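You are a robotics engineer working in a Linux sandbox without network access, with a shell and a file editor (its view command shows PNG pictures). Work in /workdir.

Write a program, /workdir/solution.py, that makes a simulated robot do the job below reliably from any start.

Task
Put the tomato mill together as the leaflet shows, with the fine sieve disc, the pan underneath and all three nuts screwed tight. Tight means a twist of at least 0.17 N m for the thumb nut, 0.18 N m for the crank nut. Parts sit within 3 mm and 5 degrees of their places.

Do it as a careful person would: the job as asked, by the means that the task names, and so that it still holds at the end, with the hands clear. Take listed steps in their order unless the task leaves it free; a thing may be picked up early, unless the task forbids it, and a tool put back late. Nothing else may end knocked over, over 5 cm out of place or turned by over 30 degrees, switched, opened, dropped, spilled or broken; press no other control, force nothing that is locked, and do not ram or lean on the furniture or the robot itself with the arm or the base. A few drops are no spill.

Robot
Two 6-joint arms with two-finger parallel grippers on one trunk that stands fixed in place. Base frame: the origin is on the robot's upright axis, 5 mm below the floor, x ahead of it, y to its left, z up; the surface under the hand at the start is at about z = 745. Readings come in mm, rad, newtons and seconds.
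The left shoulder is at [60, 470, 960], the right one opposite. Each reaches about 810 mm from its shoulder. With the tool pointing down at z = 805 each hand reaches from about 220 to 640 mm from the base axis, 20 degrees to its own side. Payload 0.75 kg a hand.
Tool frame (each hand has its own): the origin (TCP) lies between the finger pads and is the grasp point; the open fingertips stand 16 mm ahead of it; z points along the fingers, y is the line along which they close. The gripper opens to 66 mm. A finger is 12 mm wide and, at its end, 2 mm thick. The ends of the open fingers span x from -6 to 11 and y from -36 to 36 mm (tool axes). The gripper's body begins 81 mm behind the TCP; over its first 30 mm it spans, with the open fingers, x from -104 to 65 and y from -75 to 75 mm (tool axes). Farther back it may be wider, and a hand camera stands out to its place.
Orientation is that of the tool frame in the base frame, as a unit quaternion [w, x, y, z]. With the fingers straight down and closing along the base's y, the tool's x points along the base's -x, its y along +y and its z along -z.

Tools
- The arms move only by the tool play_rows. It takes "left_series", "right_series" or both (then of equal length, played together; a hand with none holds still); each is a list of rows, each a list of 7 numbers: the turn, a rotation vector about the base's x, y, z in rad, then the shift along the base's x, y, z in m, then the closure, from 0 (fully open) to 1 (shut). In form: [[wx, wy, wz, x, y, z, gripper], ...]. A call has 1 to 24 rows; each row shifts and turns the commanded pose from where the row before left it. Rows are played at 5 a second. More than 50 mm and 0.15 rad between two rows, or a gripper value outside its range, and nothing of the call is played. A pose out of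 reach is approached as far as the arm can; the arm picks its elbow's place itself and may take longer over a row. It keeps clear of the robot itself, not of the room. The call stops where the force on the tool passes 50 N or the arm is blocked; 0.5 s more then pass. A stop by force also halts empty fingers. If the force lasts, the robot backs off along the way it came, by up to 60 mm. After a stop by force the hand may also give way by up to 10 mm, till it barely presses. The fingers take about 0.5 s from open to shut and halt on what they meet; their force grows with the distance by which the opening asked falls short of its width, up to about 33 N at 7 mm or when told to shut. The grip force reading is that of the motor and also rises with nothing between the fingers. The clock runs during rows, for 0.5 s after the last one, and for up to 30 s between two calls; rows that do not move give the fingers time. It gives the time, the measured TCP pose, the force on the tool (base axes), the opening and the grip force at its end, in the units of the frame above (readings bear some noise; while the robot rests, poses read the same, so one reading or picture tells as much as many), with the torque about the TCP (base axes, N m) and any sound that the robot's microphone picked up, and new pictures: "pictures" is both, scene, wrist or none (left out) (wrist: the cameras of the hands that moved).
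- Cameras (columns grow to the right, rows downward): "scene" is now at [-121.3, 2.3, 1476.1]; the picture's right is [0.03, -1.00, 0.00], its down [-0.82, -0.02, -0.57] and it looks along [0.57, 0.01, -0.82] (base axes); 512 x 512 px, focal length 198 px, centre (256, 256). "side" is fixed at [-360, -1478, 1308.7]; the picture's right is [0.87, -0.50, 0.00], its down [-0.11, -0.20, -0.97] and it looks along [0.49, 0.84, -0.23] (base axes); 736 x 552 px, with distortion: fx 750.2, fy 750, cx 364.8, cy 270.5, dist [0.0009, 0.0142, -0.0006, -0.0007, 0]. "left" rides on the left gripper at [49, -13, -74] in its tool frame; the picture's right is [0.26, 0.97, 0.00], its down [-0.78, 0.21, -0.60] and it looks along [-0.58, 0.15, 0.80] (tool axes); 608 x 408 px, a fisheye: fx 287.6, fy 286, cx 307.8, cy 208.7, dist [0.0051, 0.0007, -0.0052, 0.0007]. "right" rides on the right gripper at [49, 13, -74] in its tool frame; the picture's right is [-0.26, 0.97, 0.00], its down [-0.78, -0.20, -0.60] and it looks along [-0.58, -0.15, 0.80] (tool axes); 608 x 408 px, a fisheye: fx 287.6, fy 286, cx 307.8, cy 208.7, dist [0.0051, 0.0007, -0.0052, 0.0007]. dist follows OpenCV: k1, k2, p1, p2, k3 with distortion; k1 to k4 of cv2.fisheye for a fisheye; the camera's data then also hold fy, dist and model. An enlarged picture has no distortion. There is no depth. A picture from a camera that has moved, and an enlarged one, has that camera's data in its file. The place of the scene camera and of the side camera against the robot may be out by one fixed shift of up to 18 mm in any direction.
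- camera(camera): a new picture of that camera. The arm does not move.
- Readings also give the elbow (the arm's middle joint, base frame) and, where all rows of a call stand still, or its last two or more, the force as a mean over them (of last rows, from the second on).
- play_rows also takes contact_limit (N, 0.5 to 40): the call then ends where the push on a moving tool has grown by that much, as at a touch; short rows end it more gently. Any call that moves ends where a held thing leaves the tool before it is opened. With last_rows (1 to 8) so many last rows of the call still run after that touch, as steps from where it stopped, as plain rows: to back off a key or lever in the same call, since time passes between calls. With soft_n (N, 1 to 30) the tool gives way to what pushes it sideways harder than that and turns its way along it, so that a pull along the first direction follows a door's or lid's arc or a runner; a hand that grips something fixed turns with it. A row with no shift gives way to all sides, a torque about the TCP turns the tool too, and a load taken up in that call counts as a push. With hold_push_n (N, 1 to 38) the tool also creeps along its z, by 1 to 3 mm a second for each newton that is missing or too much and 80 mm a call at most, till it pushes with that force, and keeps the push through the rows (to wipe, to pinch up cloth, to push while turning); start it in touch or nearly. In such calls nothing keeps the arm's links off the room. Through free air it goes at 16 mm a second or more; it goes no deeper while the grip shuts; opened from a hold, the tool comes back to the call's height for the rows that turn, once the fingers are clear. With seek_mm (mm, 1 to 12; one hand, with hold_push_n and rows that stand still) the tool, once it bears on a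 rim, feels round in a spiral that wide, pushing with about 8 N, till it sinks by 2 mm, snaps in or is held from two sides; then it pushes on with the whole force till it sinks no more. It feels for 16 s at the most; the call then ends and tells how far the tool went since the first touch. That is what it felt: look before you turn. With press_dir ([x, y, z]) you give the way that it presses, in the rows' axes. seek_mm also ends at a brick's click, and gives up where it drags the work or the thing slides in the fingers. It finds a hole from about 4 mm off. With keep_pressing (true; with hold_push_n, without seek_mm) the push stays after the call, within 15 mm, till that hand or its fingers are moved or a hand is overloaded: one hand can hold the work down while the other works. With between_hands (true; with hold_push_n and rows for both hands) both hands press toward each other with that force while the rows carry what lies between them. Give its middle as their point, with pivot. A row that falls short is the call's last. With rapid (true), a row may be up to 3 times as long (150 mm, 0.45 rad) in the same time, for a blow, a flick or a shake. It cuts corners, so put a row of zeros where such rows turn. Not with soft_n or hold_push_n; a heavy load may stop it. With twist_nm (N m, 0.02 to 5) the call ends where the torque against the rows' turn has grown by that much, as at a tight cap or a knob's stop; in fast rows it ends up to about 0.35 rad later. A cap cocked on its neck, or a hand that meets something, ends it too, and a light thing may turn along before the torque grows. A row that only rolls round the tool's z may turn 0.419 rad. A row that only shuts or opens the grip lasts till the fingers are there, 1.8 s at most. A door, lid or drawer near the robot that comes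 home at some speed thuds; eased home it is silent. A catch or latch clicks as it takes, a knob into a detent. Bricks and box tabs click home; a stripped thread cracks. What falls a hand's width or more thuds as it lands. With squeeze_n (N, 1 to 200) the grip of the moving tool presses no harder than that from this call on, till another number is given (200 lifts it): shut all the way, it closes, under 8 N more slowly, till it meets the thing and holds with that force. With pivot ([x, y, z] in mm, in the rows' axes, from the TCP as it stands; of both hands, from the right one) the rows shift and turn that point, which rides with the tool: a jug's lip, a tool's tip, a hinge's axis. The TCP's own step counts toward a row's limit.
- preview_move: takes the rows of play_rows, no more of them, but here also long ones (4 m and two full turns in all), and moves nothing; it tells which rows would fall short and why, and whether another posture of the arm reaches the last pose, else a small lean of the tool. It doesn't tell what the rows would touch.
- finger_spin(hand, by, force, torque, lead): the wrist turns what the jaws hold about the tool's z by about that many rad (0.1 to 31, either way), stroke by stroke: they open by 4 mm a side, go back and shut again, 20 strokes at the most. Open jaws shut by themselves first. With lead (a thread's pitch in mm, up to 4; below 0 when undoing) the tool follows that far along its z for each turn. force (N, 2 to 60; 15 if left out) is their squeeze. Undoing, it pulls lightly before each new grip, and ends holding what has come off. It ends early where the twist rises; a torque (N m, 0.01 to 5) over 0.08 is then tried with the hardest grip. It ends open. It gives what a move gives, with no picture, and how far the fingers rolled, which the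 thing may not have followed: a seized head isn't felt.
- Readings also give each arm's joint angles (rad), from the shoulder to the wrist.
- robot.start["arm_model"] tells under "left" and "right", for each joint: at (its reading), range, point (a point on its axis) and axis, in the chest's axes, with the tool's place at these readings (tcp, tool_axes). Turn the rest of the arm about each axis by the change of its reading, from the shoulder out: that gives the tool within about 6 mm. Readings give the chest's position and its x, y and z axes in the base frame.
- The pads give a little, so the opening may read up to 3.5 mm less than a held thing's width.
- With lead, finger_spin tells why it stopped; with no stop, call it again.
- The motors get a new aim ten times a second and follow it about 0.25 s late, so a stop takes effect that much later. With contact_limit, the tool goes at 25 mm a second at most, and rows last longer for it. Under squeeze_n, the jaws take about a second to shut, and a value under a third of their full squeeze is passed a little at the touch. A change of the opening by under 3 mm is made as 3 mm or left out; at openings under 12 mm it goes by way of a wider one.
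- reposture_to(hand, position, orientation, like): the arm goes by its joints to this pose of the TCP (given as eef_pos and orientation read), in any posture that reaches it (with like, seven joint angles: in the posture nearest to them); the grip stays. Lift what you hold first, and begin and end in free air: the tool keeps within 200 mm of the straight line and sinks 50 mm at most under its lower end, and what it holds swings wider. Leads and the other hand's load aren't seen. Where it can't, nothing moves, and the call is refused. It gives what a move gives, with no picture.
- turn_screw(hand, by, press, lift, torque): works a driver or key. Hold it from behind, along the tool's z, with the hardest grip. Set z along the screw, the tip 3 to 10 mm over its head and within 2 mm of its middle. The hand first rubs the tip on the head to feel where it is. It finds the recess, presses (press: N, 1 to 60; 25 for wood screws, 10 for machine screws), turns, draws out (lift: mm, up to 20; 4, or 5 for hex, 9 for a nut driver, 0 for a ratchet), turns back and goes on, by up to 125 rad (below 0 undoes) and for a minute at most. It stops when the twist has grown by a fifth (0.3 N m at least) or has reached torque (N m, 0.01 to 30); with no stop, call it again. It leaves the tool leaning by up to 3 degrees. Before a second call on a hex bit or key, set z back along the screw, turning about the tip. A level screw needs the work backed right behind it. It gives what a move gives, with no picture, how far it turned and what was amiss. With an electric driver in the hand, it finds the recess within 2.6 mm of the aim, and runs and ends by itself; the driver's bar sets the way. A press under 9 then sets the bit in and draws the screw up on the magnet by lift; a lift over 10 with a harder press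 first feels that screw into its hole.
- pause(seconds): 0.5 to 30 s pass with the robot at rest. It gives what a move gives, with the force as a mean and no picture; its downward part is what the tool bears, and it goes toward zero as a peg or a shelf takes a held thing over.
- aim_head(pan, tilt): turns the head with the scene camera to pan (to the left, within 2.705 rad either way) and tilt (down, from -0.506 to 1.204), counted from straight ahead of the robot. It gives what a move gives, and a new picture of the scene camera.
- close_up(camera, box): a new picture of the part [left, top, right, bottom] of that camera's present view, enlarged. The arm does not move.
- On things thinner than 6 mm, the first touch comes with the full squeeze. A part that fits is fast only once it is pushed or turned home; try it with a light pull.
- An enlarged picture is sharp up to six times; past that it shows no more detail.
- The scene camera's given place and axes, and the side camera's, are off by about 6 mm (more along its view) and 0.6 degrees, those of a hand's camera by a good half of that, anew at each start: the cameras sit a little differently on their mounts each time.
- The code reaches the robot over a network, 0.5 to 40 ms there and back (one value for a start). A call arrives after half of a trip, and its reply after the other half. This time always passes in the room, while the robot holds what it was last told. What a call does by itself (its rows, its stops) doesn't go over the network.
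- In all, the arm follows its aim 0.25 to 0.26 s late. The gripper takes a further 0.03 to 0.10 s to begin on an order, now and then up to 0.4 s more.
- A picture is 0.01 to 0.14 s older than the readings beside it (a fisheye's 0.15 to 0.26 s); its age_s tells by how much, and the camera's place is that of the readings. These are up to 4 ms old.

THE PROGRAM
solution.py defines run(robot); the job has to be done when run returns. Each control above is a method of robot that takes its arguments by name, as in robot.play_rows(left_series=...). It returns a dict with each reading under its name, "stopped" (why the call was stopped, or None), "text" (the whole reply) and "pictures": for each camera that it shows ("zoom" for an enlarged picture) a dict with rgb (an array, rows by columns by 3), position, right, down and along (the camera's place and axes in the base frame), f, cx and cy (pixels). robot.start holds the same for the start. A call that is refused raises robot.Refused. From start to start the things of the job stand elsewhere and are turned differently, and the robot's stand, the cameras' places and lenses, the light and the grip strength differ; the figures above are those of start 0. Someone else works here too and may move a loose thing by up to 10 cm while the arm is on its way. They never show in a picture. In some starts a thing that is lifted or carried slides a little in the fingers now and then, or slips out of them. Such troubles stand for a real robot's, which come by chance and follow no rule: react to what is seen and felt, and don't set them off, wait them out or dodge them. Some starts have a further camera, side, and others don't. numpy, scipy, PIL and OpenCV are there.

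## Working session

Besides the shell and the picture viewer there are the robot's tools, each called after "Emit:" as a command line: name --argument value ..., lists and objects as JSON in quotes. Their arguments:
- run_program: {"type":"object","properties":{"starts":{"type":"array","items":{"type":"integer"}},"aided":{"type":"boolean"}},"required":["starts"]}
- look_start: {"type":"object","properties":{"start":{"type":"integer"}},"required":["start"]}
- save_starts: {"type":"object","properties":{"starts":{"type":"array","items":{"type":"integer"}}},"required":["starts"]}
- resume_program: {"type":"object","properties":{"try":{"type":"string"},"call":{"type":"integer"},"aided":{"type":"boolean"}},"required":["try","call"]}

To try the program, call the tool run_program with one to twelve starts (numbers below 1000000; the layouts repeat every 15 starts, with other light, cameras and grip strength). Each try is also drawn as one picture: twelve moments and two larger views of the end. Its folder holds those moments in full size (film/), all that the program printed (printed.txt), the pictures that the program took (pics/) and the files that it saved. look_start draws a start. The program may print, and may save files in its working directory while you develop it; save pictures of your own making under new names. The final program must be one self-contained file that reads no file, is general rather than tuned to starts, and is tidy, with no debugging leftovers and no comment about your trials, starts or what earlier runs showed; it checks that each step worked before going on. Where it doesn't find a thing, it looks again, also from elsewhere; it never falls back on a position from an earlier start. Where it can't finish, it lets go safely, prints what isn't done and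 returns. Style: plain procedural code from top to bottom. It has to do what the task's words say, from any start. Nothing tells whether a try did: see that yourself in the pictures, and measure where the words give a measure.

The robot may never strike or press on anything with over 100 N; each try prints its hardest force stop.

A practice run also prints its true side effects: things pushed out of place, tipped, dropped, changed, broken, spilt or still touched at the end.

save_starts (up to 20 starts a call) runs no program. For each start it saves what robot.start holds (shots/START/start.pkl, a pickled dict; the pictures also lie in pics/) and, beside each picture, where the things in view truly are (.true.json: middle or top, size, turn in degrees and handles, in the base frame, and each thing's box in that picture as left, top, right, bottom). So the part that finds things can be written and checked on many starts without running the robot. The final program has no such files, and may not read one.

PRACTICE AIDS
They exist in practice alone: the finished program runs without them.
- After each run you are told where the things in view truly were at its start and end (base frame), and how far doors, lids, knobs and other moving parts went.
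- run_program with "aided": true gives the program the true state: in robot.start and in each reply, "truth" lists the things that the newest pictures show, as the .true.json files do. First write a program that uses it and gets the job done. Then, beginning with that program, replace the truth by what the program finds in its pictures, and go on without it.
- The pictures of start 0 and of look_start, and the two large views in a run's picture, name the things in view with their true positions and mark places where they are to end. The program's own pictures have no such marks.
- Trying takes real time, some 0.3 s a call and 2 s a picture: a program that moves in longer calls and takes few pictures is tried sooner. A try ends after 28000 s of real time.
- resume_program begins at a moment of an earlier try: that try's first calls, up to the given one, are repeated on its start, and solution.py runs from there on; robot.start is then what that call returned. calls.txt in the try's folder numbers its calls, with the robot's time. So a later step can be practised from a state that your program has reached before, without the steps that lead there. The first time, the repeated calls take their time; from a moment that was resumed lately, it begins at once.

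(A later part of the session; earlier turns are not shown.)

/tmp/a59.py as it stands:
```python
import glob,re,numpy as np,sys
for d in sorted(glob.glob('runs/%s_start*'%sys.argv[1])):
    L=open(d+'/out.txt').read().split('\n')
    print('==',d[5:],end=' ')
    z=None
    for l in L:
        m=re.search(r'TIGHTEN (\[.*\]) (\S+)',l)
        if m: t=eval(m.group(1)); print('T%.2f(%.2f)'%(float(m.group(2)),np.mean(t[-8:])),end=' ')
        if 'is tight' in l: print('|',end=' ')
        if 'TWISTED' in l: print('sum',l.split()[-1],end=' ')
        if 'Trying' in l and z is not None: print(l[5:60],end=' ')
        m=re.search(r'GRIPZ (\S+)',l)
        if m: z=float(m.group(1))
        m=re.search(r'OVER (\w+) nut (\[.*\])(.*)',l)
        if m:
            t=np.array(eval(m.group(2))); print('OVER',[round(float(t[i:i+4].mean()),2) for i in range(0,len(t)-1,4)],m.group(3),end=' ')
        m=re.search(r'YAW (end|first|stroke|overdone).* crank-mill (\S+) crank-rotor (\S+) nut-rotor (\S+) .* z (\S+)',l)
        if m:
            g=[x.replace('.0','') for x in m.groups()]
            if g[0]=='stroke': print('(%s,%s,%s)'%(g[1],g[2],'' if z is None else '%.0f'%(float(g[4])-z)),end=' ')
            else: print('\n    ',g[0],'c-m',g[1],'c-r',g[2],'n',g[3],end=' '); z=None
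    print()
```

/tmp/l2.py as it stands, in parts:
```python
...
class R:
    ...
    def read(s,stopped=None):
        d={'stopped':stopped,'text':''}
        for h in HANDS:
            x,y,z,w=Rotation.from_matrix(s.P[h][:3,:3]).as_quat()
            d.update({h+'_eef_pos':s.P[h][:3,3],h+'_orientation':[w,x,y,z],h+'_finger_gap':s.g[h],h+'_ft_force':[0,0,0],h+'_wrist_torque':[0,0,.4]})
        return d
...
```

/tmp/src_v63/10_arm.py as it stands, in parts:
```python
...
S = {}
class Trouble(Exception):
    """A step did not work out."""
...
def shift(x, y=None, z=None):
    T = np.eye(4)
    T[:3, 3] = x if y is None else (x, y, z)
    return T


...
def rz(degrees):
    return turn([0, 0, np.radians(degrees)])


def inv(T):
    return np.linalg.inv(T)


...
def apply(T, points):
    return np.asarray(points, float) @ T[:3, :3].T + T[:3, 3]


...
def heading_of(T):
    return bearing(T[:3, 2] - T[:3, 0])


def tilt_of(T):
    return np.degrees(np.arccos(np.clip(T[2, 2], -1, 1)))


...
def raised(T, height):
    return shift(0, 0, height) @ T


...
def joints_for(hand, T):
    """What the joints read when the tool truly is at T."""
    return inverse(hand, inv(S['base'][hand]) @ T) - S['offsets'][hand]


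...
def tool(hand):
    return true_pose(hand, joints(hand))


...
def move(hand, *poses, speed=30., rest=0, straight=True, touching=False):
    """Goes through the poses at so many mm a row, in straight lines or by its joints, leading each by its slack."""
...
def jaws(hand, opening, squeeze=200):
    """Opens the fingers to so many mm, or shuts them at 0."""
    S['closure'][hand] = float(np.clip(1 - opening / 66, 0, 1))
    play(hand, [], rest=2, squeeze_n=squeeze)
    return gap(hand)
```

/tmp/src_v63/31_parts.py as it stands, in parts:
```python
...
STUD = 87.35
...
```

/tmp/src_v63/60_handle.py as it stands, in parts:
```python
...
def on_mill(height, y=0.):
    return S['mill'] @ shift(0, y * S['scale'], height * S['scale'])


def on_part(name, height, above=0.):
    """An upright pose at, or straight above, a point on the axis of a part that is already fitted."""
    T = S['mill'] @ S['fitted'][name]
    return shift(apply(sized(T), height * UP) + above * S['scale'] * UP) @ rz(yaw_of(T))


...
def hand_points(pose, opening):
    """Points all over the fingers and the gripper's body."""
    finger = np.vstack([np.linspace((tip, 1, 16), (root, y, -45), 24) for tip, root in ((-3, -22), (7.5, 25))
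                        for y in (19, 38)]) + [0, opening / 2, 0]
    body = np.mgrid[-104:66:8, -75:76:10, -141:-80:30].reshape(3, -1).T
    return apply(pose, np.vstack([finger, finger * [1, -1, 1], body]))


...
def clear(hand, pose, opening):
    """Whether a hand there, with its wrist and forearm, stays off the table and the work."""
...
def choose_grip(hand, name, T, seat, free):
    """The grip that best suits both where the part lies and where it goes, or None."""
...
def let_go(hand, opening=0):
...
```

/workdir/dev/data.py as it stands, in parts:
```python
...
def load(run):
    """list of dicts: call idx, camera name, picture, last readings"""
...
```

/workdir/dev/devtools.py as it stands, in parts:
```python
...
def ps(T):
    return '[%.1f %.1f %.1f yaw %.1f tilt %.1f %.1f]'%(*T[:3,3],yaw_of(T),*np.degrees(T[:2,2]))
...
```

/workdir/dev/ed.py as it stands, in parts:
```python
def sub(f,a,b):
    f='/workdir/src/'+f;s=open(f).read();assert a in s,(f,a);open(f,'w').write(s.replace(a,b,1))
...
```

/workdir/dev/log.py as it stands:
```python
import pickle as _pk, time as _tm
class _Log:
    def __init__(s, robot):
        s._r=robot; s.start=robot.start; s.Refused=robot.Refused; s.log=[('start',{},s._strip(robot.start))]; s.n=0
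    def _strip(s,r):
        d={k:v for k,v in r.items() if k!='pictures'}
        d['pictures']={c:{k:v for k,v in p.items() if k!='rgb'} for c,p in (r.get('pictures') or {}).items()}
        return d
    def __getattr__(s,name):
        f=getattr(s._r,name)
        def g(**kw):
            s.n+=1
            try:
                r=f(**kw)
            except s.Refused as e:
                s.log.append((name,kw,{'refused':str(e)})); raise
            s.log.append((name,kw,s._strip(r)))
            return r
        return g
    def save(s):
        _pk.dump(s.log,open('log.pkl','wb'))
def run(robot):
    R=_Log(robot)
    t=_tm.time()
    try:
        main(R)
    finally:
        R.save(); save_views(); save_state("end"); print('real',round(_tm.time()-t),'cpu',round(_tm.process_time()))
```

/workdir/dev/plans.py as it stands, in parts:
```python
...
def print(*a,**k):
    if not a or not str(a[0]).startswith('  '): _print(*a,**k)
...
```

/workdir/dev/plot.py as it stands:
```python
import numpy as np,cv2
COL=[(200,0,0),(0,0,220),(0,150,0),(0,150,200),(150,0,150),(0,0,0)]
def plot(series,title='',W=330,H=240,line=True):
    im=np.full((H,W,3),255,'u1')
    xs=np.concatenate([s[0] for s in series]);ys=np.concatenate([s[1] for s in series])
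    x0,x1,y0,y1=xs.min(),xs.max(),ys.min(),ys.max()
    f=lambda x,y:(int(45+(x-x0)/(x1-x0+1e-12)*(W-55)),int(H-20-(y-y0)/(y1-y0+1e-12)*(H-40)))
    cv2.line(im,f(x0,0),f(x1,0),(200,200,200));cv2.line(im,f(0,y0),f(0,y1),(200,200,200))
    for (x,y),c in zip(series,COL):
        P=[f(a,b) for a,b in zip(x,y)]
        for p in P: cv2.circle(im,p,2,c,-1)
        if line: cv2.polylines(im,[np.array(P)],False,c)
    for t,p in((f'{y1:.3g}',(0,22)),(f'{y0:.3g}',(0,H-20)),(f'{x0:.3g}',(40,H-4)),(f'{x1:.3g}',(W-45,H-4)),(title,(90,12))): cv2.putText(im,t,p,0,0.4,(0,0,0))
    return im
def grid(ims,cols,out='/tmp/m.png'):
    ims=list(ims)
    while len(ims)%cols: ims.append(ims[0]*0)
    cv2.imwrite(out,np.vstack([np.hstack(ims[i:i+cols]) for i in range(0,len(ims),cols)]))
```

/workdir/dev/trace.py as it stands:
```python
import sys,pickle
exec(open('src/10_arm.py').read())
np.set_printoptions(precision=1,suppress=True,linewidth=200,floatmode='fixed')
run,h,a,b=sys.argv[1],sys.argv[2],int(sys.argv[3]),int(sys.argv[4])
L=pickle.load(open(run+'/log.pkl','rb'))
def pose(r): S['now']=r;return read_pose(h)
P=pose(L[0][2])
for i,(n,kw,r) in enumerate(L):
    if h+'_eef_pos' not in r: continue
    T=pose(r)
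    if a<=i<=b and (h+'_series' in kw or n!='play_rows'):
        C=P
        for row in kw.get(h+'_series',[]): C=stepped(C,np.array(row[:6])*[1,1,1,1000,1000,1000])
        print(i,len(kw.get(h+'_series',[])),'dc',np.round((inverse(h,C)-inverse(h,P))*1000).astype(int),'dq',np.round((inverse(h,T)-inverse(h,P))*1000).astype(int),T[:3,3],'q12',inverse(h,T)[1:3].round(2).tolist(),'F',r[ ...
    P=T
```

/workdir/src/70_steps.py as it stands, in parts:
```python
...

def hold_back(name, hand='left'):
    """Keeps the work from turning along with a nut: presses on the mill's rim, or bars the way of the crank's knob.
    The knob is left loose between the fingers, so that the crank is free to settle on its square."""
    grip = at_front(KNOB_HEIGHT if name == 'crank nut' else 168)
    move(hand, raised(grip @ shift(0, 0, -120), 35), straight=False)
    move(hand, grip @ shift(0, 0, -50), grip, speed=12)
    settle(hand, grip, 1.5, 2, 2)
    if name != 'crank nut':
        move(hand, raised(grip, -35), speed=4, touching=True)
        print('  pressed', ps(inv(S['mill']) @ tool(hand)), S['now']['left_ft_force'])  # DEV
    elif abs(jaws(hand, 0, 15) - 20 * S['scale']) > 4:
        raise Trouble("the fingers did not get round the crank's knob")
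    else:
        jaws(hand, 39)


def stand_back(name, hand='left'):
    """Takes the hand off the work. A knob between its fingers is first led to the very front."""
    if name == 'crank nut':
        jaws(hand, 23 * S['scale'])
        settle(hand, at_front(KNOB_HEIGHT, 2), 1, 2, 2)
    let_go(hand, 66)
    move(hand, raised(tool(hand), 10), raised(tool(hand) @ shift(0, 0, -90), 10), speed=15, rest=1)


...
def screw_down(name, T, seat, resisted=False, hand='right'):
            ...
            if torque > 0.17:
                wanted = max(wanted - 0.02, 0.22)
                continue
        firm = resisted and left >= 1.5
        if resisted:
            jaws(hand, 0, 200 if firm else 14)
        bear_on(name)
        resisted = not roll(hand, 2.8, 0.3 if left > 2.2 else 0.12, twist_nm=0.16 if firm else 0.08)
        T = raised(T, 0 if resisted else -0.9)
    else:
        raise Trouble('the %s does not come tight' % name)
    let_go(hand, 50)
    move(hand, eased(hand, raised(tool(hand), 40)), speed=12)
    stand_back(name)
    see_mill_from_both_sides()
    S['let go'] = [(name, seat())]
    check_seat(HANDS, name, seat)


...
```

```bash
cd /workdir && python3 dev/trace.py runs/063_start73 right 522 536 | cut -c1-220; sed -n 138,150p runs/063_start73/out.txt | cut -c1-200; sed -n 196,236p runs/063_start73/out.txt | cut -c1-200; sed -n '523,536p' runs/063_start73/calls.txt | cut -c1-200
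```

```text
524 2 dc [0 0 0 0 0 0] dq [ 0 -1  1  0  0  0] [287.9 -50.9 955.8] q12 [0.47, 1.24] F [-3.1, -5.2, -1.9] -0.01 65.9 
525 4 dc [   0  -21 -108    0  128    0] dq [   0  -17 -114    0  127   -1] [288.0 -50.9 998.1] q12 [0.46, 1.13] F [1.9, 2.4, -5.3] -0.02 65.9 
526 15 dc [-287  203 -296  -13   14 -256] dq [-289  171 -281    0   12 -257] [438.2 -92.8 996.3] q12 [0.63, 0.85] F [-7.2, -6.9, -0.6] -0.05 65.9 
527 11 dc [  -1  150  251   -3 -329    2] dq [  -1  136  264   -4 -345    0] [440.8 -91.7 845.3] q12 [0.76, 1.11] F [0.4, 1.2, 4.5] -0.03 65.9 
528 1 dc [0 0 0 0 0 0] dq [0 0 0 0 0 0] [440.8 -91.7 845.3] q12 [0.76, 1.11] F [0.6, 0.9, 2.9] -0.02 65.9 
530 6 dc [ -4  50  56   4 -96  -8] dq [ -4   6  32  22 -68 -49] [441.8 -87.8 833.2] q12 [0.77, 1.14] F [-3.9, -5.2, 33.5] 0.59 65.9 
532 2 dc [0 0 0 0 0 0] dq [ 1 -2  4  0 -5  1] [441.6 -87.6 833.2] q12 [0.77, 1.15] F [-5.4, -6.5, 33.0] 0.53 39.9 
533 8 dc [ -1  77  24 -14 -77  23] dq [ -7  -4   5   2 -51 -16] [450.5 -83.8 834.6] q12 [0.76, 1.15] F [1.3, 1.9, -0.8] -0.03 39.9 stopped in row 7 (right hand): the force on the tool passed 
534 1 dc [0 0 0 0 0 0] dq [0 0 0 0 0 0] [450.5 -83.9 834.6] q12 [0.76, 1.15] F [1.5, 1.1, 0.8] -0.05 39.9 
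535 2 dc [0 0 0 0 0 0] dq [ 0  2 -4 -4  4  0] [451.3 -84.4 834.7] q12 [0.77, 1.15] F [3.5, 2.5, 0.3] 0.0 51.9 
536 8 dc [ -3 -82 -25  -2  90   0] dq [ -2 -53 -35   1 102  -2] [448.8 -88.4 872.6] q12 [0.71, 1.12] F [1.5, 1.3, -5.8] 0.0 51.9 
533 Trying again, as the right arm stopped: stopped in row 7 (right hand): the force on the tool passed its limit at 50 N (the readings are from after the stop); the commanded pose is now the measured
550   search frame [(0.57, [286, -48], 0), (0.11, [419, -148], 0), (0.1, [475, -145], 0)]
550   see frame [132] 0.86 [286.0 -48.3 748.4 yaw -97.7 tilt 0.1 0.0]
550   see frame [132] 0.87 [286.8 -48.4 747.2 yaw -97.7 tilt -0.0 0.0]
551   see frame [138] 0.87 0.87 [286.8 -48.5 747.2 yaw -97.7 tilt -0.0 0.0]
556   see frame [139] 0.44 0.79 [283.5 -49.6 748.2 yaw -98.0 tilt 0.0 -0.0]
561   see frame [140] 0.82 0.82 [286.8 -48.5 747.2 yaw -97.7 tilt -0.0 0.0]
562   see frame [141] 0.79 0.79 [286.1 -48.8 747.2 yaw -97.7 tilt -0.0 0.0]
564   nut on 0.4 [3.9 -92.5 155.2 yaw 0.0 tilt 0.0 -0.0]
570   see thumb nut [144] 0.75 0.75 0.35 [445.7 -161.8 757.0 yaw 0.0 tilt 0.0 0.0]
572   see thumb nut [144, 145] 0.89 0.91 0.82 0.88 [446.2 -162.2 755.4 yaw -0.0 tilt -0.0 0.0]
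572   see thumb nut [145] 0.93 [446.2 -162.3 755.4 yaw -0.0 tilt -0.0 0.0]
574   at grip thumb nut 0 [ 0.67  0.74  1.42 -0.01  0.99 -0.01] [-0.6  0.3 -1.1]
814   see frame [198] 0.77 0.77 [287.4 -48.3 747.1 yaw -97.8 tilt -0.0 -0.0]
825   search thumb nut [(0.39, [283, -44], 0), (0.38, [560, -200], 0), (0.32, [568, -20], 0)]
825   search thumb nut [(0.6, [570, -210], 90), (0.52, [504, -121], 102), (0.49, [503, -35], 82)]
837   see thumb nut [205, 206] 0.30 0.28 [561.4 -208.2 777.4 yaw -117.1 tilt -19.8 -53.7]
837   see thumb nut [205, 206] 0.28 0.28 [555.0 -223.3 776.8 yaw 74.8 tilt 21.6 52.9]
837   inspect thumb nut [205, 206] 0.3 0.0 [561.4 -208.2 777.4 yaw -117.1 tilt -19.8 -53.7] 93
837   search thumb nut [(0.45, [605, -95], 0), (0.39, [582, -207], 0), (0.38, [560, -200], 0)]
837   search thumb nut [(0.59, [570, -210], 90), (0.53, [507, -410], 90), (0.48, [626, -24], 85)]
844   search thumb nut [(0.93, [440, -94], 0), (0.45, [602, -101], 0), (0.39, [562, -202], 0)]
854   see thumb nut [208, 209] 0.73 0.75 [440.7 -94.1 754.6 yaw 14.1 tilt 0.6 0.4]
854   see thumb nut [208, 209] 0.48 0.48 [440.8 -93.9 771.8 yaw 29.4 tilt 0.3 -0.8]
854   inspect thumb nut [208, 209] 0.73 0.0 [440.7 -94.1 754.6 yaw 14.1 tilt 0.6 0.4] 1
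858   see thumb nut [210] 0.96 0.96 0.34 [445.8 -92.8 754.6 yaw 14.1 tilt 0.6 0.4]
860   see thumb nut [210, 211] 0.91 0.90 0.78 0.76 [445.7 -92.8 754.8 yaw 14.1 tilt 0.6 0.4]
860   see thumb nut [211] 0.93 [445.8 -92.9 754.8 yaw 14.0 tilt 0.6 0.4]
866   at grip thumb nut 0 [ 0.78  0.9   1.11 -0.01  1.16  1.07] [-0.6  0.5 -0.6]
874   see frame [212] 0.16 0.32 [307.6 -65.7 747.3 yaw -89.4 tilt -0.0 0.1]
874 Trying again, as the frame is not where it was expected.
888   search frame [(0.59, [311, -65], 0), (0.24, [324, -74], 0), (0.18, [239, -85], 0)]
888   see frame [213] 0.36 [311.9 -66.1 747.3 yaw -91.6 tilt -0.0 0.1]
888   see frame [213] 0.81 [311.8 -65.9 747.2 yaw -74.5 tilt 0.0 -0.0]
888   see frame [213] 0.74 [311.8 -66.0 747.2 yaw -74.6 tilt 0.0 -0.0]
889   see frame [219] 0.79 0.79 [311.8 -65.9 747.2 yaw -74.5 tilt 0.0 -0.0]
899   lowered -0.2 [ 0.4 -0.7] 2
913   see frame [220] 0.82 0.82 [311.5 -66.2 747.3 yaw -74.7 tilt 0.0 0.0]
917   slid right -55 [288.0 -38.0 747.1 yaw -95.0 tilt 0.0 -0.0] [ -4.  -8. -14.] 4.9 0.09 [-2.7, -11.0, -13.0]
918   slid [ -4.  -8. -14.] 4.9
934   search frame [(0.43, [290, -47], 0), (0.12, [425, -145], 0), (0.09, [194, 74], 0)]
934   see frame [221] 0.80 [286.8 -47.6 747.2 yaw -95.9 tilt 0.0 -0.0]
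934   see frame [221] 0.87 [286.8 -47.6 747.2 yaw -95.9 tilt -0.0 0.0]
935   see frame [227] 0.86 0.86 [286.8 -47.6 747.2 yaw -96.0 tilt -0.0 0.0]
940   see frame [228] 0.82 0.81 [287.2 -47.2 747.0 yaw -95.5 tilt 0.0 0.1]
947   see frame [229] 0.82 0.82 [286.7 -47.6 747.2 yaw -96.0 tilt -0.0 0.0]
948   see frame [230] 0.91 0.91 [286.4 -48.6 747.2 yaw -96.0 tilt -0.0 0.0]
950   nut on 0.37 [2.0 87.0 155.2 yaw 0.0 tilt -0.0 0.0]
956   see thumb nut [233] 0.96 0.96 0.96 [444.8 -94.7 754.8 yaw 14.1 tilt 0.6 0.4]
958   see thumb nut [233, 234] 0.77 0.77 0.68 0.74 [444.7 -94.7 753.6 yaw 14.1 tilt 0.6 0.4]
958   see thumb nut [234] 0.97 [444.4 -94.6 753.6 yaw 14.1 tilt 0.6 0.4]
960   at grip thumb nut 0 [ 0.77  0.89  1.13 -0.    1.14  0.72] [0.5 0.4 0.7]
968   see frame [235] 0.82 0.82 [286.4 -48.6 747.2 yaw -96.0 tilt -0.0 0.0]
969   see frame [236] 0.90 0.90 [286.5 -48.6 747.2 yaw -96.0 tilt -0.0 0.0]
523 769.6 s close_up
524 771.9 s play_rows
525 773.2 s play_rows
526 776.8 s play_rows
527 779.5 s play_rows
528 780.3 s play_rows
529 780.3 s close_up
530 782.2 s play_rows
531 782.2 s close_up
532 784.0 s play_rows
533 785.7 s play_rows
534 786.5 s play_rows
535 787.6 s play_rows
536 789.8 s play_rows
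```

```bash
cd /workdir && cat dev/lay.py | head -40; cat dev/build.sh; ls runs/063_start73/*.pkl 2>/dev/null | head -20; cat src/31_parts.py | cut -c1-200; grep -n "def save_state" -A25 dev/*.py | head -60
```

```text
# dry run: perfect robot, perfect vision; catches code errors and reach problems
import io,contextlib
exec(open('/workdir/dev/off.py').read())
def save_state(*a):pass
trace=truth=save_state
W=[0];EXT={}
class R:
    class Refused(Exception):pass
    def __init__(s): s.P={h:parked(h) for h in HANDS};s.g=dict.fromkeys(HANDS,66.);s.start=s.read();s.n=0
    def read(s,stopped=None):
        d={'stopped':stopped,'text':''}
        for h in HANDS:
            x,y,z,w=Rotation.from_matrix(s.P[h][:3,:3]).as_quat()
            d.update({h+'_eef_pos':s.P[h][:3,3],h+'_orientation':[w,x,y,z],h+'_finger_gap':s.g[h],h+'_ft_force':[0,0,0],h+'_wrist_torque':[0,0,.4]})
        return d
    def play_rows(s,**k):
        s.n+=1
        for h in HANDS:
            for r in k.get(h+'_series',[]):
                assert len(k[h+'_series'])<=24
                if 'twist_nm' in k and k['twist_nm']<.2 and sys._getframe(4).f_locals.get('left',9)<1.2: return s.read('torque')
                s.P[h]=stepped(s.P[h],np.array(r[:6])*[1,1,1,1e3,1e3,1e3]);q=inverse(h,s.P[h])
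                if q[2]<.35 or abs(q[5])>3 or q[4]<.25 or q[4]>2.2 or abs(q[3])>2.4: EXT[(S['done'],h)]=q.round(2)
                if r[6]<1: s.g[h]=66*(1-r[6])
                elif 'squeeze_n' in k:
                    f=sys._getframe(4);n=f.f_code.co_name
                    s.g[h]=f.f_locals['width'] if n=='grasp' else 5.5 if n=='draw_mill' else 21
        return s.read()
def look(c,p,r): return {"id":0,"place":shift(0,0,2000)}
def find_mill(): pass
def scan(v,sh,poses,*a): return 1,poses[0 if len(poses)==180 else len(poses)//2]
def fit(v,sh,T,*a,**k): return .9,(raised(T,-1.5) if sh is SHAPES['pan'] and norm((T-S['mill'])[:2,3])<5 else T)
PATIENCE=1
_cg=choose_grip;G=[]
def choose_grip(hand,name,T,seat,free):
    g=_cg(hand,name,T,seat,free);G.append('%s %d %.2f'%(name[:2]+name[-1],round(180-tilt_of(g)),joints_for(hand,T@g)[2]) if g is not None else name+' NONE');return g

_dm=draw_mill
def _dm2(h,g,P):
    _dm(h,g,P);S['mill']=P[-1];a=on_rim(h,P[0]@g)
#!/bin/sh
# usage: dev/build.sh mainfile  (mainfile defines main(robot))
cd /workdir
(cat src/[1-8]*.py; echo "np.set_printoptions(precision=3,suppress=True,linewidth=200)"; cat dev/devtools.py "$@" dev/log.py) > solution.py
python3 -m py_compile solution.py
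runs/063_start73/log.pkl
runs/063_start73/state_0.pkl
runs/063_start73/state_1.pkl
runs/063_start73/state_10.pkl
runs/063_start73/state_2.pkl
runs/063_start73/state_3.pkl
runs/063_start73/state_4.pkl
runs/063_start73/state_5.pkl
runs/063_start73/state_6.pkl
runs/063_start73/state_7.pkl
runs/063_start73/state_8.pkl
runs/063_start73/state_9.pkl
runs/063_start73/state_end.pkl
runs/063_start73/state_set10.pkl
runs/063_start73/state_set5.pkl
runs/063_start73/state_set6.pkl
runs/063_start73/state_set9.pkl
runs/063_start73/state_trouble0_0.pkl
runs/063_start73/state_trouble0_1.pkl
runs/063_start73/state_trouble5_0.pkl
# Each thing stands on its origin, with x pointing away from its front; sizes are scaled to what is seen.
STUD = 87.35
SHAPES = {
    'frame': box(-66, 66, -85, 85, 1.3, 6.6) + ring(51.8, 9) + ring(55.3, 70.6) + ring(44.2, 71.8)
    + wall(55.3, 70.6, 55.3, 89, 3.5) + wall(55.3, 89, 75, 145.6, 3.7) + ring(75, 145.6) + ring(71.3, 145.6)
    + sum((rod(4.3, 8, 95, 33.1 * i, 74 * j) for i in (-1, 1) for j in (-1, 1)), [])
    + sum((box(-12, 12, 75 * j, 100.5 * j, 138.2, 145) + rod(2.8, 145, 163.4, 0, STUD * j)
           + ring(2.2, 164.4, 0, STUD * j) for j in (-1, 1)), []),
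    'pan': wall(48.3, 2.5, 51.6, 41, 2) + ring(51.9, 42.7) + ring(48.3, 2.4) + ring(47, 2)
    + box(-126, -53, -8.15, 8.15, 32.25, 38.7) + solid(circle(48, 0, count=18), circle(48, 2, count=18)),
    'disc': rod(50.8, 0, 2) + ring(50.8, 1.6) + drum(8.55, 2, 17.2) + ring(5, 17.2),
    'rotor': drum(10.4, 13.7, 32.6) + rod(5.67, 32.6, 78) + ring(5.67, 78) + box(-3.25, 3.25, -3.25, 3.25, 79, 89.6)
    + rod(2.75, 89.6, 99) + ring(2.2, 100) + blade(46.4, -89, 190, 0.8, 28.8),
    'spring': rod(8.85, 1.5, 31) + ring(8.85, 31) + ring(7.05, 31) + ring(8.85, 1.5),
    'bar': box(-12.25, 12.25, -100.6, 100.6, 0.3, 7.4) + ring(6.3, 7.4) + ring(3.55, 7.4, 0, STUD)
    + ring(3.55, 7.4, 0, -STUD),
    'thumb nut': drum(11.8, 3.7, 13.2) + ring(3.1, 13.2) + drum(7.1, 0, 3.7) + ring(3.95, 0),
    'crank': rod(10.1, 1, 10.7) + rounded(ring(9.1, 1) + ring(9.1, 10.7), 1) + oblong(-3.55, 3.55, -3.55, 3.55, 11.7)
    + rounded(oblong(-64.5, 0, -5.1, 5.1, 1) + oblong(-64.5, 0, -5.1, 5.1, 3.4), 1)
    + side(7, 5, 10.4, 11.5, -58.2) + rod(10.4, 11.5, 34, -58.2) + rounded(ring(6.8, 34.1, -58.2), 3.6),
    'crank nut': drum(12.35, 0, 14.3) + ring(10.45, 16.2) + ring(3.95, 0),
    'tip': rod(2.8, -10, -1) + ring(2.2, 0),
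}
TEXTURES = {'spring': sum((ring(8.9, z) for z in (9, 16, 23)), [])}
ROUND = ('disc', 'spring', 'thumb nut', 'crank nut')

# The ranges of log(red / green), of log(green / blue) and of the strength of a thing's pattern.
LOOKS = {'grey': ([-0.2, -0.2, 0], [0.3, 0.35, 9]), 'frame': ([0.3, -0.3, 0], [1.3, 0.7, 9]),
         'crank': ([-0.1, -0.1, 0], [0.4, 0.7, 9]), 'thumb nut': ([0, 0.45, 0], [0.7, 2.5, 9]),
         'spring': ([-0.2, -0.2, 0.27], [0.3, 0.35, 9])}


dev/devtools.py:17:def save_state(name):
dev/devtools.py-18-    _pk.dump({k:v for k,v in S.items() if k not in('robot','lens','now')}|{'now':{k:v for k,v in S['now'].items() if k!='pictures'},'lens':{c:{a:(b if a!='rgb' else b.shape) for a,b in p.items()} for c,p in S['lens'].items()},'call':S['robot'].n},open('state_%s.pkl'%name,'wb'))
dev/devtools.py-19-def save_views():
dev/devtools.py-20-    _pk.dump(_VIEWS,open('views.pkl','wb'))
dev/devtools.py-21-def load_state(robot,blob=None):
dev/devtools.py-22-    import base64
dev/devtools.py-23-    S.update(_pk.loads(base64.b64decode(blob or BLOB)));S['robot']=robot;robot.n=S['call']
dev/devtools.py-24-    for p in S['lens'].values(): p['rgb']=np.zeros(p['rgb'],'u1')
dev/devtools.py-25-    if 'left_eef_pos' in robot.start: S['now']=robot.start
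dev/devtools.py-26-def ps(T):
dev/devtools.py-27-    return '[%.1f %.1f %.1f yaw %.1f tilt %.1f %.1f]'%(*T[:3,3],yaw_of(T),*np.degrees(T[:2,2]))
dev/devtools.py-28-def truth(*names):
dev/devtools.py-29-    for t in S['robot'].camera(camera='scene').get('truth',[]):
dev/devtools.py-30-        if any(n in t['name'] for n in names): print('   TRUE',t['name'],t['centre'],t.get('yaw',0)+90,t.get('tilt'),t['foot_top_z'])
dev/devtools.py-31-def trace(*a):
dev/devtools.py-32-    print(S['robot'].n,*a,file=open('trace.txt','a'))
dev/devtools.py-33-_print=print
dev/devtools.py-34-def print(*a,**k):
dev/devtools.py-35-    if 'file' in k: return _print(*a,**k)
dev/devtools.py-36-    _print(S['robot'].n if 'robot' in S else '',*a,file=open('trace.txt','a'),**k)
dev/devtools.py-37-    _print(S['robot'].n if 'robot' in S else '',*a,file=open('out.txt','a'),**k)
dev/devtools.py-38-    if not (a and str(a[0]).startswith('  ')): _print(*a,**k)
--
dev/dry.py:4:def save_state(*a):pass
dev/dry.py-5-trace=truth=save_state
dev/dry.py-6-W=[0];EXT={}
dev/dry.py-7-class R:
dev/dry.py-8-    class Refused(Exception):pass
dev/dry.py-9-    def __init__(s): s.P={h:parked(h) for h in HANDS};s.g=dict.fromkeys(HANDS,66.);s.start=s.read();s.n=0
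dev/dry.py-10-    def read(s,stopped=None):
dev/dry.py-11-        d={'stopped':stopped,'text':''}
dev/dry.py-12-        for h in HANDS:
dev/dry.py-13-            x,y,z,w=Rotation.from_matrix(s.P[h][:3,:3]).as_quat()
dev/dry.py-14-            d.update({h+'_eef_pos':s.P[h][:3,3],h+'_orientation':[w,x,y,z],h+'_finger_gap':s.g[h],h+'_ft_force':[0,0,0],h+'_wrist_torque':[0,0,.4]})
dev/dry.py-15-        return d
dev/dry.py-16-    def play_rows(s,**k):
dev/dry.py-17-        s.n+=1
dev/dry.py-18-        for h in HANDS:
dev/dry.py-19-            for r in k.get(h+'_series',[]):
dev/dry.py-20-                assert len(k[h+'_series'])<=24
dev/dry.py-21-                if 'twist_nm' in k and k['twist_nm']<.2 and sys._getframe(4).f_locals.get('left',9)<1.2: return s.read('torque')
dev/dry.py-22-                s.P[h]=stepped(s.P[h],np.array(r[:6])*[1,1,1,1e3,1e3,1e3]);q=inverse(h,s.P[h])
dev/dry.py-23-                if q[2]<.35 or abs(q[5])>3 or q[4]<.25 or q[4]>2.2 or abs(q[3])>2.4: EXT[(S['done'],h)]=q.round(2)
dev/dry.py-24-                if r[6]<1: s.g[h]=66*(1-r[6])
dev/dry.py-25-                elif 'squeeze_n' in k:
dev/dry.py-26-                    f=sys._getframe(4);n=f.f_code.co_name
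dev/dry.py-27-                    s.g[h]=f.f_locals['width'] if n=='grasp' else 5.5 if n=='draw_mill' else 21
dev/dry.py-28-        return s.read()
dev/dry.py-29-def look(c,p,r): return {"id":0,"place":shift(0,0,2000)}
--
dev/dry2.py:4:def save_state(*a):pass
dev/dry2.py-5-trace=truth=save_state
dev/dry2.py-6-W=[0];EXT={}
dev/dry2.py-7-class R:
dev/dry2.py-8-    class Refused(Exception):pass
dev/dry2.py-9-    def __init__(s): s.P={h:parked(h) for h in HANDS};s.g=dict.fromkeys(HANDS,66.);s.start=s.read();s.n=0
dev/dry2.py-10-    def read(s,stopped=None):
dev/dry2.py-11-        d={'stopped':stopped,'text':''}
dev/dry2.py-12-        for h in HANDS:
dev/dry2.py-13-            x,y,z,w=Rotation.from_matrix(s.P[h][:3,:3]).as_quat()
```

```bash
cd /workdir && cat dev/off.py | head -20; cat > /tmp/cg.py <<'EOF'
import glob,re,pickle,time,sys
exec(open('/workdir/dev/off.py').read())
old=hand_points
def new(pose, opening):
    finger = np.vstack([np.linspace((tip, 1, 16), (root, y, -45), 24) for tip, root in ((-3, -22), (7.5, 25))
                        for y in (19, 38)]) + [0, opening / 2, 0]
    body = np.mgrid[-104:66:8, -75:76:10, -141:-80:12].reshape(3, -1).T
    return apply(pose, np.vstack([finger, finger * [1, -1, 1], body]))
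SE={1:('disc','left',lambda:on_mill(75.3),14),2:('rotor','right',lambda:on_part('disc',3.6),26),3:('spring','right',lambda:on_part('rotor',75,-41),78),4:('bar','right',lambda:on_mill(145.7),42),
5:('thumb nut','right',lambda:on_mill(164.4,-STUD),0),6:('thumb nut','right',lambda:on_mill(164.4,STUD),0),7:('crank','right',crank_seat,31),9:('crank nut','right',lambda:on_part('crank',6,15.5),0)}
for d in sorted(sum((glob.glob('runs/%s_start*'%r) for r in sys.argv[1:]),[])):
    L=open(d+'/out.txt').read().split('\n')
    out=[]
    for k,(name,hand,seat,free) in SE.items():
        try: st=pickle.load(open(d+'/state_%d.pkl'%k,'rb'))
        except Exception: continue
        S.clear();S.update(st)
        for l in L:
            m=re.match(r'(\d+)   see %s \[\d+\] \S+ \S+ \S+ \[(\S+) (\S+) (\S+) yaw (\S+) tilt (\S+) (\S+)\]'%name,l)
            if m and int(m.group(1))>st['call']: break
        if not m: continue
        x,y,z,yaw,a,b=map(float,m.groups()[1:])
        if abs(a)+abs(b)>10: continue
        T=shift(x,y,z)@rz(yaw)
        r=[]
        for hand_points in (old,new):
            t=time.time();g=choose_grip(hand,name,T,seat(),free)
            r.append(None if g is None else (round(180-tilt_of(g)),round(heading_of(T@g)),round(float(joints_for(hand,T@g)[5]),2)))
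        if r[0]!=r[1]: out.append((name,round(x),round(y),r))
    print(d[5:],int(d.split('start')[1])%15,out)
EOF
python3 /tmp/cg.py 063 060 042 041
```

```text
import glob,pickle,sys,json
sys.path.insert(0,'/workdir/dev')
for _f in sorted(glob.glob('/workdir/src/[1-8]*.py')): exec(compile(open(_f).read(),_f,'exec'))
from plot import plot,grid
np.set_printoptions(precision=2,suppress=True,linewidth=170)
def rundir(run): return run if '/' in run else glob.glob('/workdir/runs/%03d_start%s'%(int(run.split('_')[0]),run.split('_')[1]))[0]
def views(run,state='end',load=True,keep=True):
    run=rundir(run)
    S.update(pickle.load(open(run+'/state_%s.pkl'%state,'rb')))
    V=pickle.load(open(run+'/views.pkl','rb'))
    files=sorted(glob.glob(run+'/pics/*_zoom.png'),key=lambda f:int(f.split('/')[-1].split('_')[0]))
    own=sorted(glob.glob(run+'/v_*.jpg'))
    if own: files=own
    for v,f in zip(V,files):
        v['file']=f
        if not keep or v['call']<52: v['place']=camera_place(v['camera'],v['given'])
        if load: v['rgb']=cv2.imread(f)[...,::-1].copy()
    if len(files)!=len(V): print('files',len(files),'views',len(V))
    return V
def ps(T):
041_start32 2 []
041_start33 3 []
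041_start34 4 []
041_start35 5 []
041_start36 6 []
041_start37 7 [('thumb nut', 469, -52, [(10, 60, -0.3), (10, 70, -0.5)])]
041_start38 8 []
041_start39 9 [('thumb nut', 445, -123, [(0, -10, 0.89), (0, -20, 1.07)])]
041_start40 10 []
041_start41 11 []
041_start42 12 []
041_start43 13 []
042_start42 12 [('thumb nut', 447, -117, [(0, 40, -0.0), (0, -10, 0.87)])]
042_start44 14 []
042_start45 0 []
042_start46 1 []
042_start47 2 []
042_start48 3 []
042_start49 4 []
042_start50 5 []
042_start51 6 []
042_start52 7 [('thumb nut', 471, -51, [(5, 0, 0.83), (45, 110, -1.85)])]
042_start57 12 []
042_start58 13 []
060_start33 3 []
060_start46 1 []
060_start53 8 []
060_start54 9 []
060_start55 10 []
060_start56 11 []
060_start57 12 []
060_start60 0 []
060_start61 1 []
060_start62 2 []
060_start63 3 [('thumb nut', 404, -160, [(0, 30, 0.21), (5, 30, 0.24)])]
060_start64 4 [('thumb nut', 451, -115, [(0, -10, 0.9), (0, -20, 1.07)])]
063_start33 3 []
063_start49 4 []
063_start53 8 []
063_start59 14 []
063_start64 4 []
063_start65 5 []
063_start67 7 [('thumb nut', 471, -50, [(10, 60, -0.3), (10, 80, -0.7)])]
063_start71 11 []
063_start73 13 [('thumb nut', 440, -94, [(0, -10, 0.97), (30, 130, -1.91)]), ('thumb nut', 446, -93, [(0, -6, 0.9), (30, 134, -1.95)])]
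063_start74 14 []
063_start75 0 []
063_start76 1 []
```

```bash
cd /workdir && python3 /tmp/a59.py 063 | cut -c1-260; for s in 71 67 75 64; do echo $s; awk '/at grip crank nut/{f=1} f&&/  left /{printf "%s ",$3} /FITTED crank nut/{f=0}' runs/063_start$s/out.txt; echo; done
```

```text
== 063_start33 T0.25(0.30) | T0.81(0.17) | (1,0,) (1,0,-2) (-1,0,-2) (-2,0,-1) (-3,0,-2) (-4,0,-2) (-6,0,-1) (-10,1,-4) T0.18(0.30) | sum 0 
     first c-m 2 c-r 1 n 169 (1,1,) T0.64(0.31) | sum 0.35 (0,2,-1) T0.30(0.28) | sum 0.35 (0,2,-2) T0.43(0.31) | sum 0.47 (-2,2,-1) T0.49(0.28) | sum 0.67 (1,3,-2) T0.49(0.30) | sum 0.85 (-1,3,-2) T0.61(0.31) | Trying again, as the crank nut does not sit in i
     first c-m 1 c-r 4 n 138 (0,4,) T0.58(0.29) | sum 1.44 
     end c-m 3 c-r 4 n 136 OVER [0.03, 0.03, 0.1, 0.25, 0.32, 0.31]   
     overdone c-m -18 c-r 5 n 135 
== 063_start49 T0.93(0.12) T1.07(0.12) | T0.85(0.14) T0.91(0.11) T0.98(0.11) T1.05(0.07) | (-2,0,) (-3,0,-7) (-4,0,-7) (-4,0,-8) (-6,0,-6) (-7,0,-7) (-9,0,-6) (-9,0,-3) T2.21(0.18) (-18,1,1) T0.85(0.09) (-15,2,-1) T0.39(0.28) | sum 1.5 
     first c-m 0 c-r 2 n -72 (-2,1,) T0.93(0.03) | sum 1.61 
     end c-m 0 c-r 2 n -74 OVER [0.01, -0.01, 0.12, 0.26, 0.28, 0.27]   
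     overdone c-m -17 c-r 3 n -75 
== 063_start53 T0.15(0.31) | T0.32(0.29) | (-2,0,) (-3,0,-2) (-4,0,-1) (-4,0,-2) (-4,1,-2) (-5,0,-1) (-6,0,-1) (-7,0,-2) (-8,0,-2) (-9,1,-0) T1.53(0.30) | sum 1.23 
     first c-m 4 c-r 2 n -6 (0,2,) T0.35(0.30) | sum 1.28 
     end c-m 1 c-r 2 n -9 OVER [0.0, -0.0, 0.12, 0.28, 0.3, 0.32]   
     overdone c-m -15 c-r 3 n -18 
== 063_start59 T0.07(0.28) | T0.86(0.08) T0.36(0.30) | (-2,0,) (-2,0,-2) (-2,0,-2) (-1,0,-1) (0,0,-2) (0,0,-2) (-7,0,-1) T0.22(0.27) | sum 0 
     first c-m 1 c-r 1 n 78 (-1,0,) T0.95(0.32) | sum 0.64 (-1,1,-1) T0.43(0.31) | sum 0.77 (-2,1,0) T0.46(0.30) | sum 0.92 (0,1,0) T0.39(0.32) | sum 0.98 (-1,1,2) T1.00(0.30) | sum 1.67 
     end c-m 2 c-r 1 n -4 OVER [-0.01, -0.02, 0.08, 0.21, 0.26, 0.28]   
     overdone c-m -16 c-r 1 n -10 
== 063_start64 T1.47(0.13) T1.04(0.11) | T0.99(0.16) T0.57(0.27) | (-1,0,) (-1,0,-6) (-1,0,-6) (-1,0,-3) (-1,0,-5) (-1,0,-4) (-2,0,-5) (-9,0,-3) T1.94(0.14) (-19,1,2) T0.79(0.31) | sum 1.62 
     first c-m 3 c-r 2 n -76 (2,1,) T1.00(0.29) | sum 2.31 
     end c-m 2 c-r 1 n -83 OVER [0.06, 0.05, 0.13, 0.2, 0.22, 0.18]   
     overdone c-m -13 c-r 1 n -83 
== 063_start65 T0.94(0.08) | T1.00(0.04) T0.92(0.11) T1.04(0.08) T0.90(0.21) T0.96(0.05) T0.95(0.11) T0.59(0.06) T0.58(0.09) T0.68(0.11) | (-1,0,) (-2,0,-5) (-3,0,-9) (-3,0,-5) (-5,0,-8) (-8,1,-10) (-8,0,-10) (-8,1,-12) (-8,2,-12) T0.62(0.31) | sum 0.31 
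     first c-m 2 c-r 2 n -141 (1,2,) T1.91(0.30) | sum 1.91 
     end c-m 2 c-r 4 n 143 OVER [0.02, 0.01, 0.1, 0.22, 0.24, 0.23]   
     overdone c-m -15 c-r 4 n 142 
== 063_start67 T0.54(0.31) | T0.30(0.30) | (0,0,) (-2,0,-2) (-2,0,-1) (-2,0,-1) (-3,0,-1) (-5,0,-1) (-5,0,-1) (-7,0,-2) (-10,0,-1) T0.85(0.31) | sum 0.55 
     first c-m 2 c-r 1 n 129 (1,1,) T0.27(0.20) | sum 0.55 (1,1,0) T0.33(0.31) | sum 0.58 
     end c-m 1 c-r 2 n 124 OVER [0.03, 0.0, 0.15, 0.33, 0.34, 0.33]   
     overdone c-m -13 c-r 2 n 114 
== 063_start71 T0.12(0.30) | T0.10(0.29) | (-1,0,) (-2,0,-1) (-3,0,-1) (-5,0,-1) (-7,0,-1) (-9,0,-1) (-9,1,-1) (-7,3,-0) T1.47(0.31) | sum 1.17 
     first c-m 4 c-r 5 n -87 (-1,4,) T0.28(0.27) | sum 1.17 (1,5,-3) T0.20(0.21) | sum 1.17 
     end c-m 1 c-r 5 n -90 OVER [0.02, 0.01, 0.13, 0.3, 0.31, 0.35]   
     overdone c-m -13 c-r 5 n -103 
== 063_start73 T0.63(0.30) | T0.92(0.04) T0.59(0.28) | (-4,0,) (-4,0,-3) (-4,1,-1) (-5,0,-3) (-5,0,-2) (-6,0,-4) (-6,0,-2) (-6,0,-2) (-6,0,-2) (-11,0,-2) T1.35(0.29) | sum 1.06 
     first c-m 2 c-r 1 n -41 (-2,2,) T0.63(0.31) | sum 1.39 
     end c-m -1 c-r 2 n -45 OVER [0.02, 0.03, 0.13, 0.23, 0.31, 0.31]   
     overdone c-m -20 c-r 2 n -49 
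== 063_start74 T0.86(0.23) | T1.11(0.17) T0.69(0.09) T0.69(0.12) | (-2,0,) (-2,0,-3) (-3,0,-6) (-3,1,-4) (-4,0,-7) (-9,0,-10) (-9,1,-10) T0.81(0.23) | sum 0 
     first c-m 2 c-r 2 n 132 (1,1,) T1.90(0.18) | sum 1.09 (-1,2,-2) T1.73(0.23) | sum 2.01 
     end c-m 2 c-r 3 n 53 OVER [0.05, 0.06, 0.1, 0.26, 0.24, 0.18]   
     overdone c-m -15 c-r 3 n 53 
== 063_start75 T0.16(0.28) | T0.49(0.30) | (0,0,) (0,0,-2) (-1,0,-2) (-1,0,-2) (-2,0,-1) (-2,0,-2) (-3,0,-2) (-3,0,-4) (-4,0,-2) (-8,0,-3) T1.51(0.31) | sum 1.2 
     first c-m 1 c-r 1 n -48 (-1,1,) T0.32(0.31) | sum 1.21 
     end c-m 0 c-r 1 n -53 OVER [0.04, 0.0, 0.15, 0.28, 0.33, 0.42]   
     overdone c-m -18 c-r 2 n -53 
== 063_start76 T0.20(0.30) | T0.19(0.29) | (-4,0,) (-7,0,-1) (-7,0,-1) (-8,0,-1) (-9,0,-1) (-10,0,-1) (-12,1,-1) (-13,0,-1) (-12,1,-0) T1.47(0.31) | sum 1.17 
     first c-m 1 c-r 2 n 22 (-2,3,) T0.28(0.28) | sum 1.17 (-1,3,-1) T0.23(0.21) | sum 1.17 
     end c-m -1 c-r 3 n 21 OVER [0.05, 0.04, 0.2, 0.33, 0.3, 0.34]   
     overdone c-m -14 c-r 4 n 9 
71
5.7 4.7 4.0 3.1 2.4 1.5 0.8 0.5 
67
5.8 5.0 4.1 3.3 2.6 1.7 0.9 0.1 -0.3 
75
6.7 5.8 5.2 4.6 3.5 2.9 1.9 1.1 0.4 0.2 
64
5.7 4.8 4.0 3.2 2.3 1.4 0.6 0.8 0.6 
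```

```bash
cd /workdir && diff -rq src /tmp/src_v63; cat > /tmp/ed64.py <<'EOF'
exec(open('dev/ed.py').read())
sub('70_steps.py','''def hold_back(name, hand='left'):
    """Keeps the work from turning along with a nut: presses on the mill's rim, or bars the way of the crank's knob.
    The knob is left loose between the fingers, so that the crank is free to settle on its square."""
''','''def cage_knob(hand='left'):
    """Centres the crank's knob between the fingers and leaves it loose, so that the crank can settle on its square."""
    if abs(jaws(hand, 0, 15) - 20 * S['scale']) > 4:
        raise Trouble("the fingers did not get round the crank's knob")
    jaws(hand, 39)


def hold_back(name, hand='left'):
    """Keeps the work from turning along with a nut: bars the way of the crank's knob, or presses on the mill's rim."""
''')
sub('70_steps.py','''    if name != 'crank nut':
        move(hand, raised(grip, -35), speed=4, touching=True)
        print('  pressed', ps(inv(S['mill']) @ tool(hand)), S['now']['left_ft_force'])  # DEV
    elif abs(jaws(hand, 0, 15) - 20 * S['scale']) > 4:
        raise Trouble("the fingers did not get round the crank's knob")
    else:
        jaws(hand, 39)
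''','''    if name == 'crank nut':
        cage_knob()
    else:
        move(hand, raised(grip, -35), speed=4, touching=True)
        print('  pressed', ps(inv(S['mill']) @ tool(hand)), S['now']['left_ft_force'])  # DEV
''')
sub('70_steps.py','''        T = raised(T, 0 if resisted else -0.9)
''','''        T = raised(T, 0 if resisted else -0.9)
        if name == 'crank nut' and 2.6 < left < 4.4:
            let_go(hand, 42)
            cage_knob()
''')
sub('60_handle.py','-141:-80:30]','-141:-80:12]')
EOF
python3 /tmp/ed64.py && diff -r src /tmp/src_v63; ls dev/*.py | tr '\n' ' '; cat dev/stateat.py | head -20; ls dev/*.sh; cat dev/resume.sh 2>/dev/null
```

```text
diff -r src/60_handle.py /tmp/src_v63/60_handle.py
152c152
<     body = np.mgrid[-104:66:8, -75:76:10, -141:-80:12].reshape(3, -1).T
---
>     body = np.mgrid[-104:66:8, -75:76:10, -141:-80:30].reshape(3, -1).T
diff -r src/70_steps.py /tmp/src_v63/70_steps.py
145,151d144
< def cage_knob(hand='left'):
<     """Centres the crank's knob between the fingers and leaves it loose, so that the crank can settle on its square."""
<     if abs(jaws(hand, 0, 15) - 20 * S['scale']) > 4:
<         raise Trouble("the fingers did not get round the crank's knob")
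<     jaws(hand, 39)
< 
< 
153c146,147
<     """Keeps the work from turning along with a nut: bars the way of the crank's knob, or presses on the mill's rim."""
---
>     """Keeps the work from turning along with a nut: presses on the mill's rim, or bars the way of the crank's knob.
>     The knob is left loose between the fingers, so that the crank is free to settle on its square."""
158,160c152
<     if name == 'crank nut':
<         cage_knob()
<     else:
---
>     if name != 'crank nut':
162a155,158
>     elif abs(jaws(hand, 0, 15) - 20 * S['scale']) > 4:
>         raise Trouble("the fingers did not get round the crank's knob")
>     else:
>         jaws(hand, 39)
269,271d264
<         if name == 'crank nut' and 2.6 < left < 4.4:
<             let_go(hand, 42)
<             cage_knob()
dev/ab.py dev/audit.py dev/base0.py dev/caltest.py dev/creep.py dev/data.py dev/devtools.py dev/dims.py dev/drop.py dev/dry.py dev/dry2.py dev/e1.py dev/e10.py dev/e11.py dev/e2.py dev/e3.py dev/e4.py dev/e5.py dev/e6.py dev/e7.py dev/e8.py dev/e9.py dev/ed.py dev/fall.py dev/fetch.py dev/final.py dev/fitkin.py dev/fric.py dev/full.py dev/kin.py dev/kin0.py dev/lags.py dev/lay.py dev/log.py dev/low.py dev/mont.py dev/nuts.py dev/off.py dev/ortho.py dev/plane.py dev/plane1.py dev/plane2.py dev/plans.py dev/plot.py dev/recal.py dev/rel.py dev/sfm.py dev/show.py dev/shows.py dev/skew.py dev/stateat.py dev/stock.py dev/tab.py dev/tq.py dev/trace.py dev/yaws.py # usage: stateat.py RUN_DIR LATER_STATE CALL -> RUN_DIR/state_atCALL.pkl (commanded pose integrated backward)
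import sys,pickle
exec(open('src/10_arm.py').read())
run,name,call=sys.argv[1],sys.argv[2],int(sys.argv[3])
L=pickle.load(open(run+'/log.pkl','rb')); st=pickle.load(open(run+'/state_%s.pkl'%name,'rb')); S.update(st)
C={h:forward(h,joints(h)+S['lag'][h]) for h in HANDS}
for n,kw,r in L[st['call']:call:-1]:
    assert not r.get('stopped'),r['stopped']
    for h in HANDS:
        for row in kw.get(h+'_series',[])[::-1]: C[h]=stepped(C[h],-np.array(row[:6])*[1,1,1,1000,1000,1000])
S['now']=next(r for n,kw,r in L[call::-1] if 'left_eef_pos' in r)
for h in HANDS:
    S['lag'][h]=inverse(h,C[h])-joints(h)
    S['closure'][h]=next(kw[h+'_series'][-1][6] for n,kw,r in L[call::-1] if h+'_series' in kw)
S['call']=call; print(S['lag'],S['closure'])
pickle.dump(dict(S),open(run+'/state_at%d.pkl'%call,'wb'))
dev/build.sh
dev/res.sh
dev/slid.sh
dev/yl.sh
```

```bash
cd /workdir && cp -r src /tmp/src_v64 && sh dev/build.sh dev/audit.py && wc -l solution.py
```

```text
1962 solution.py
```

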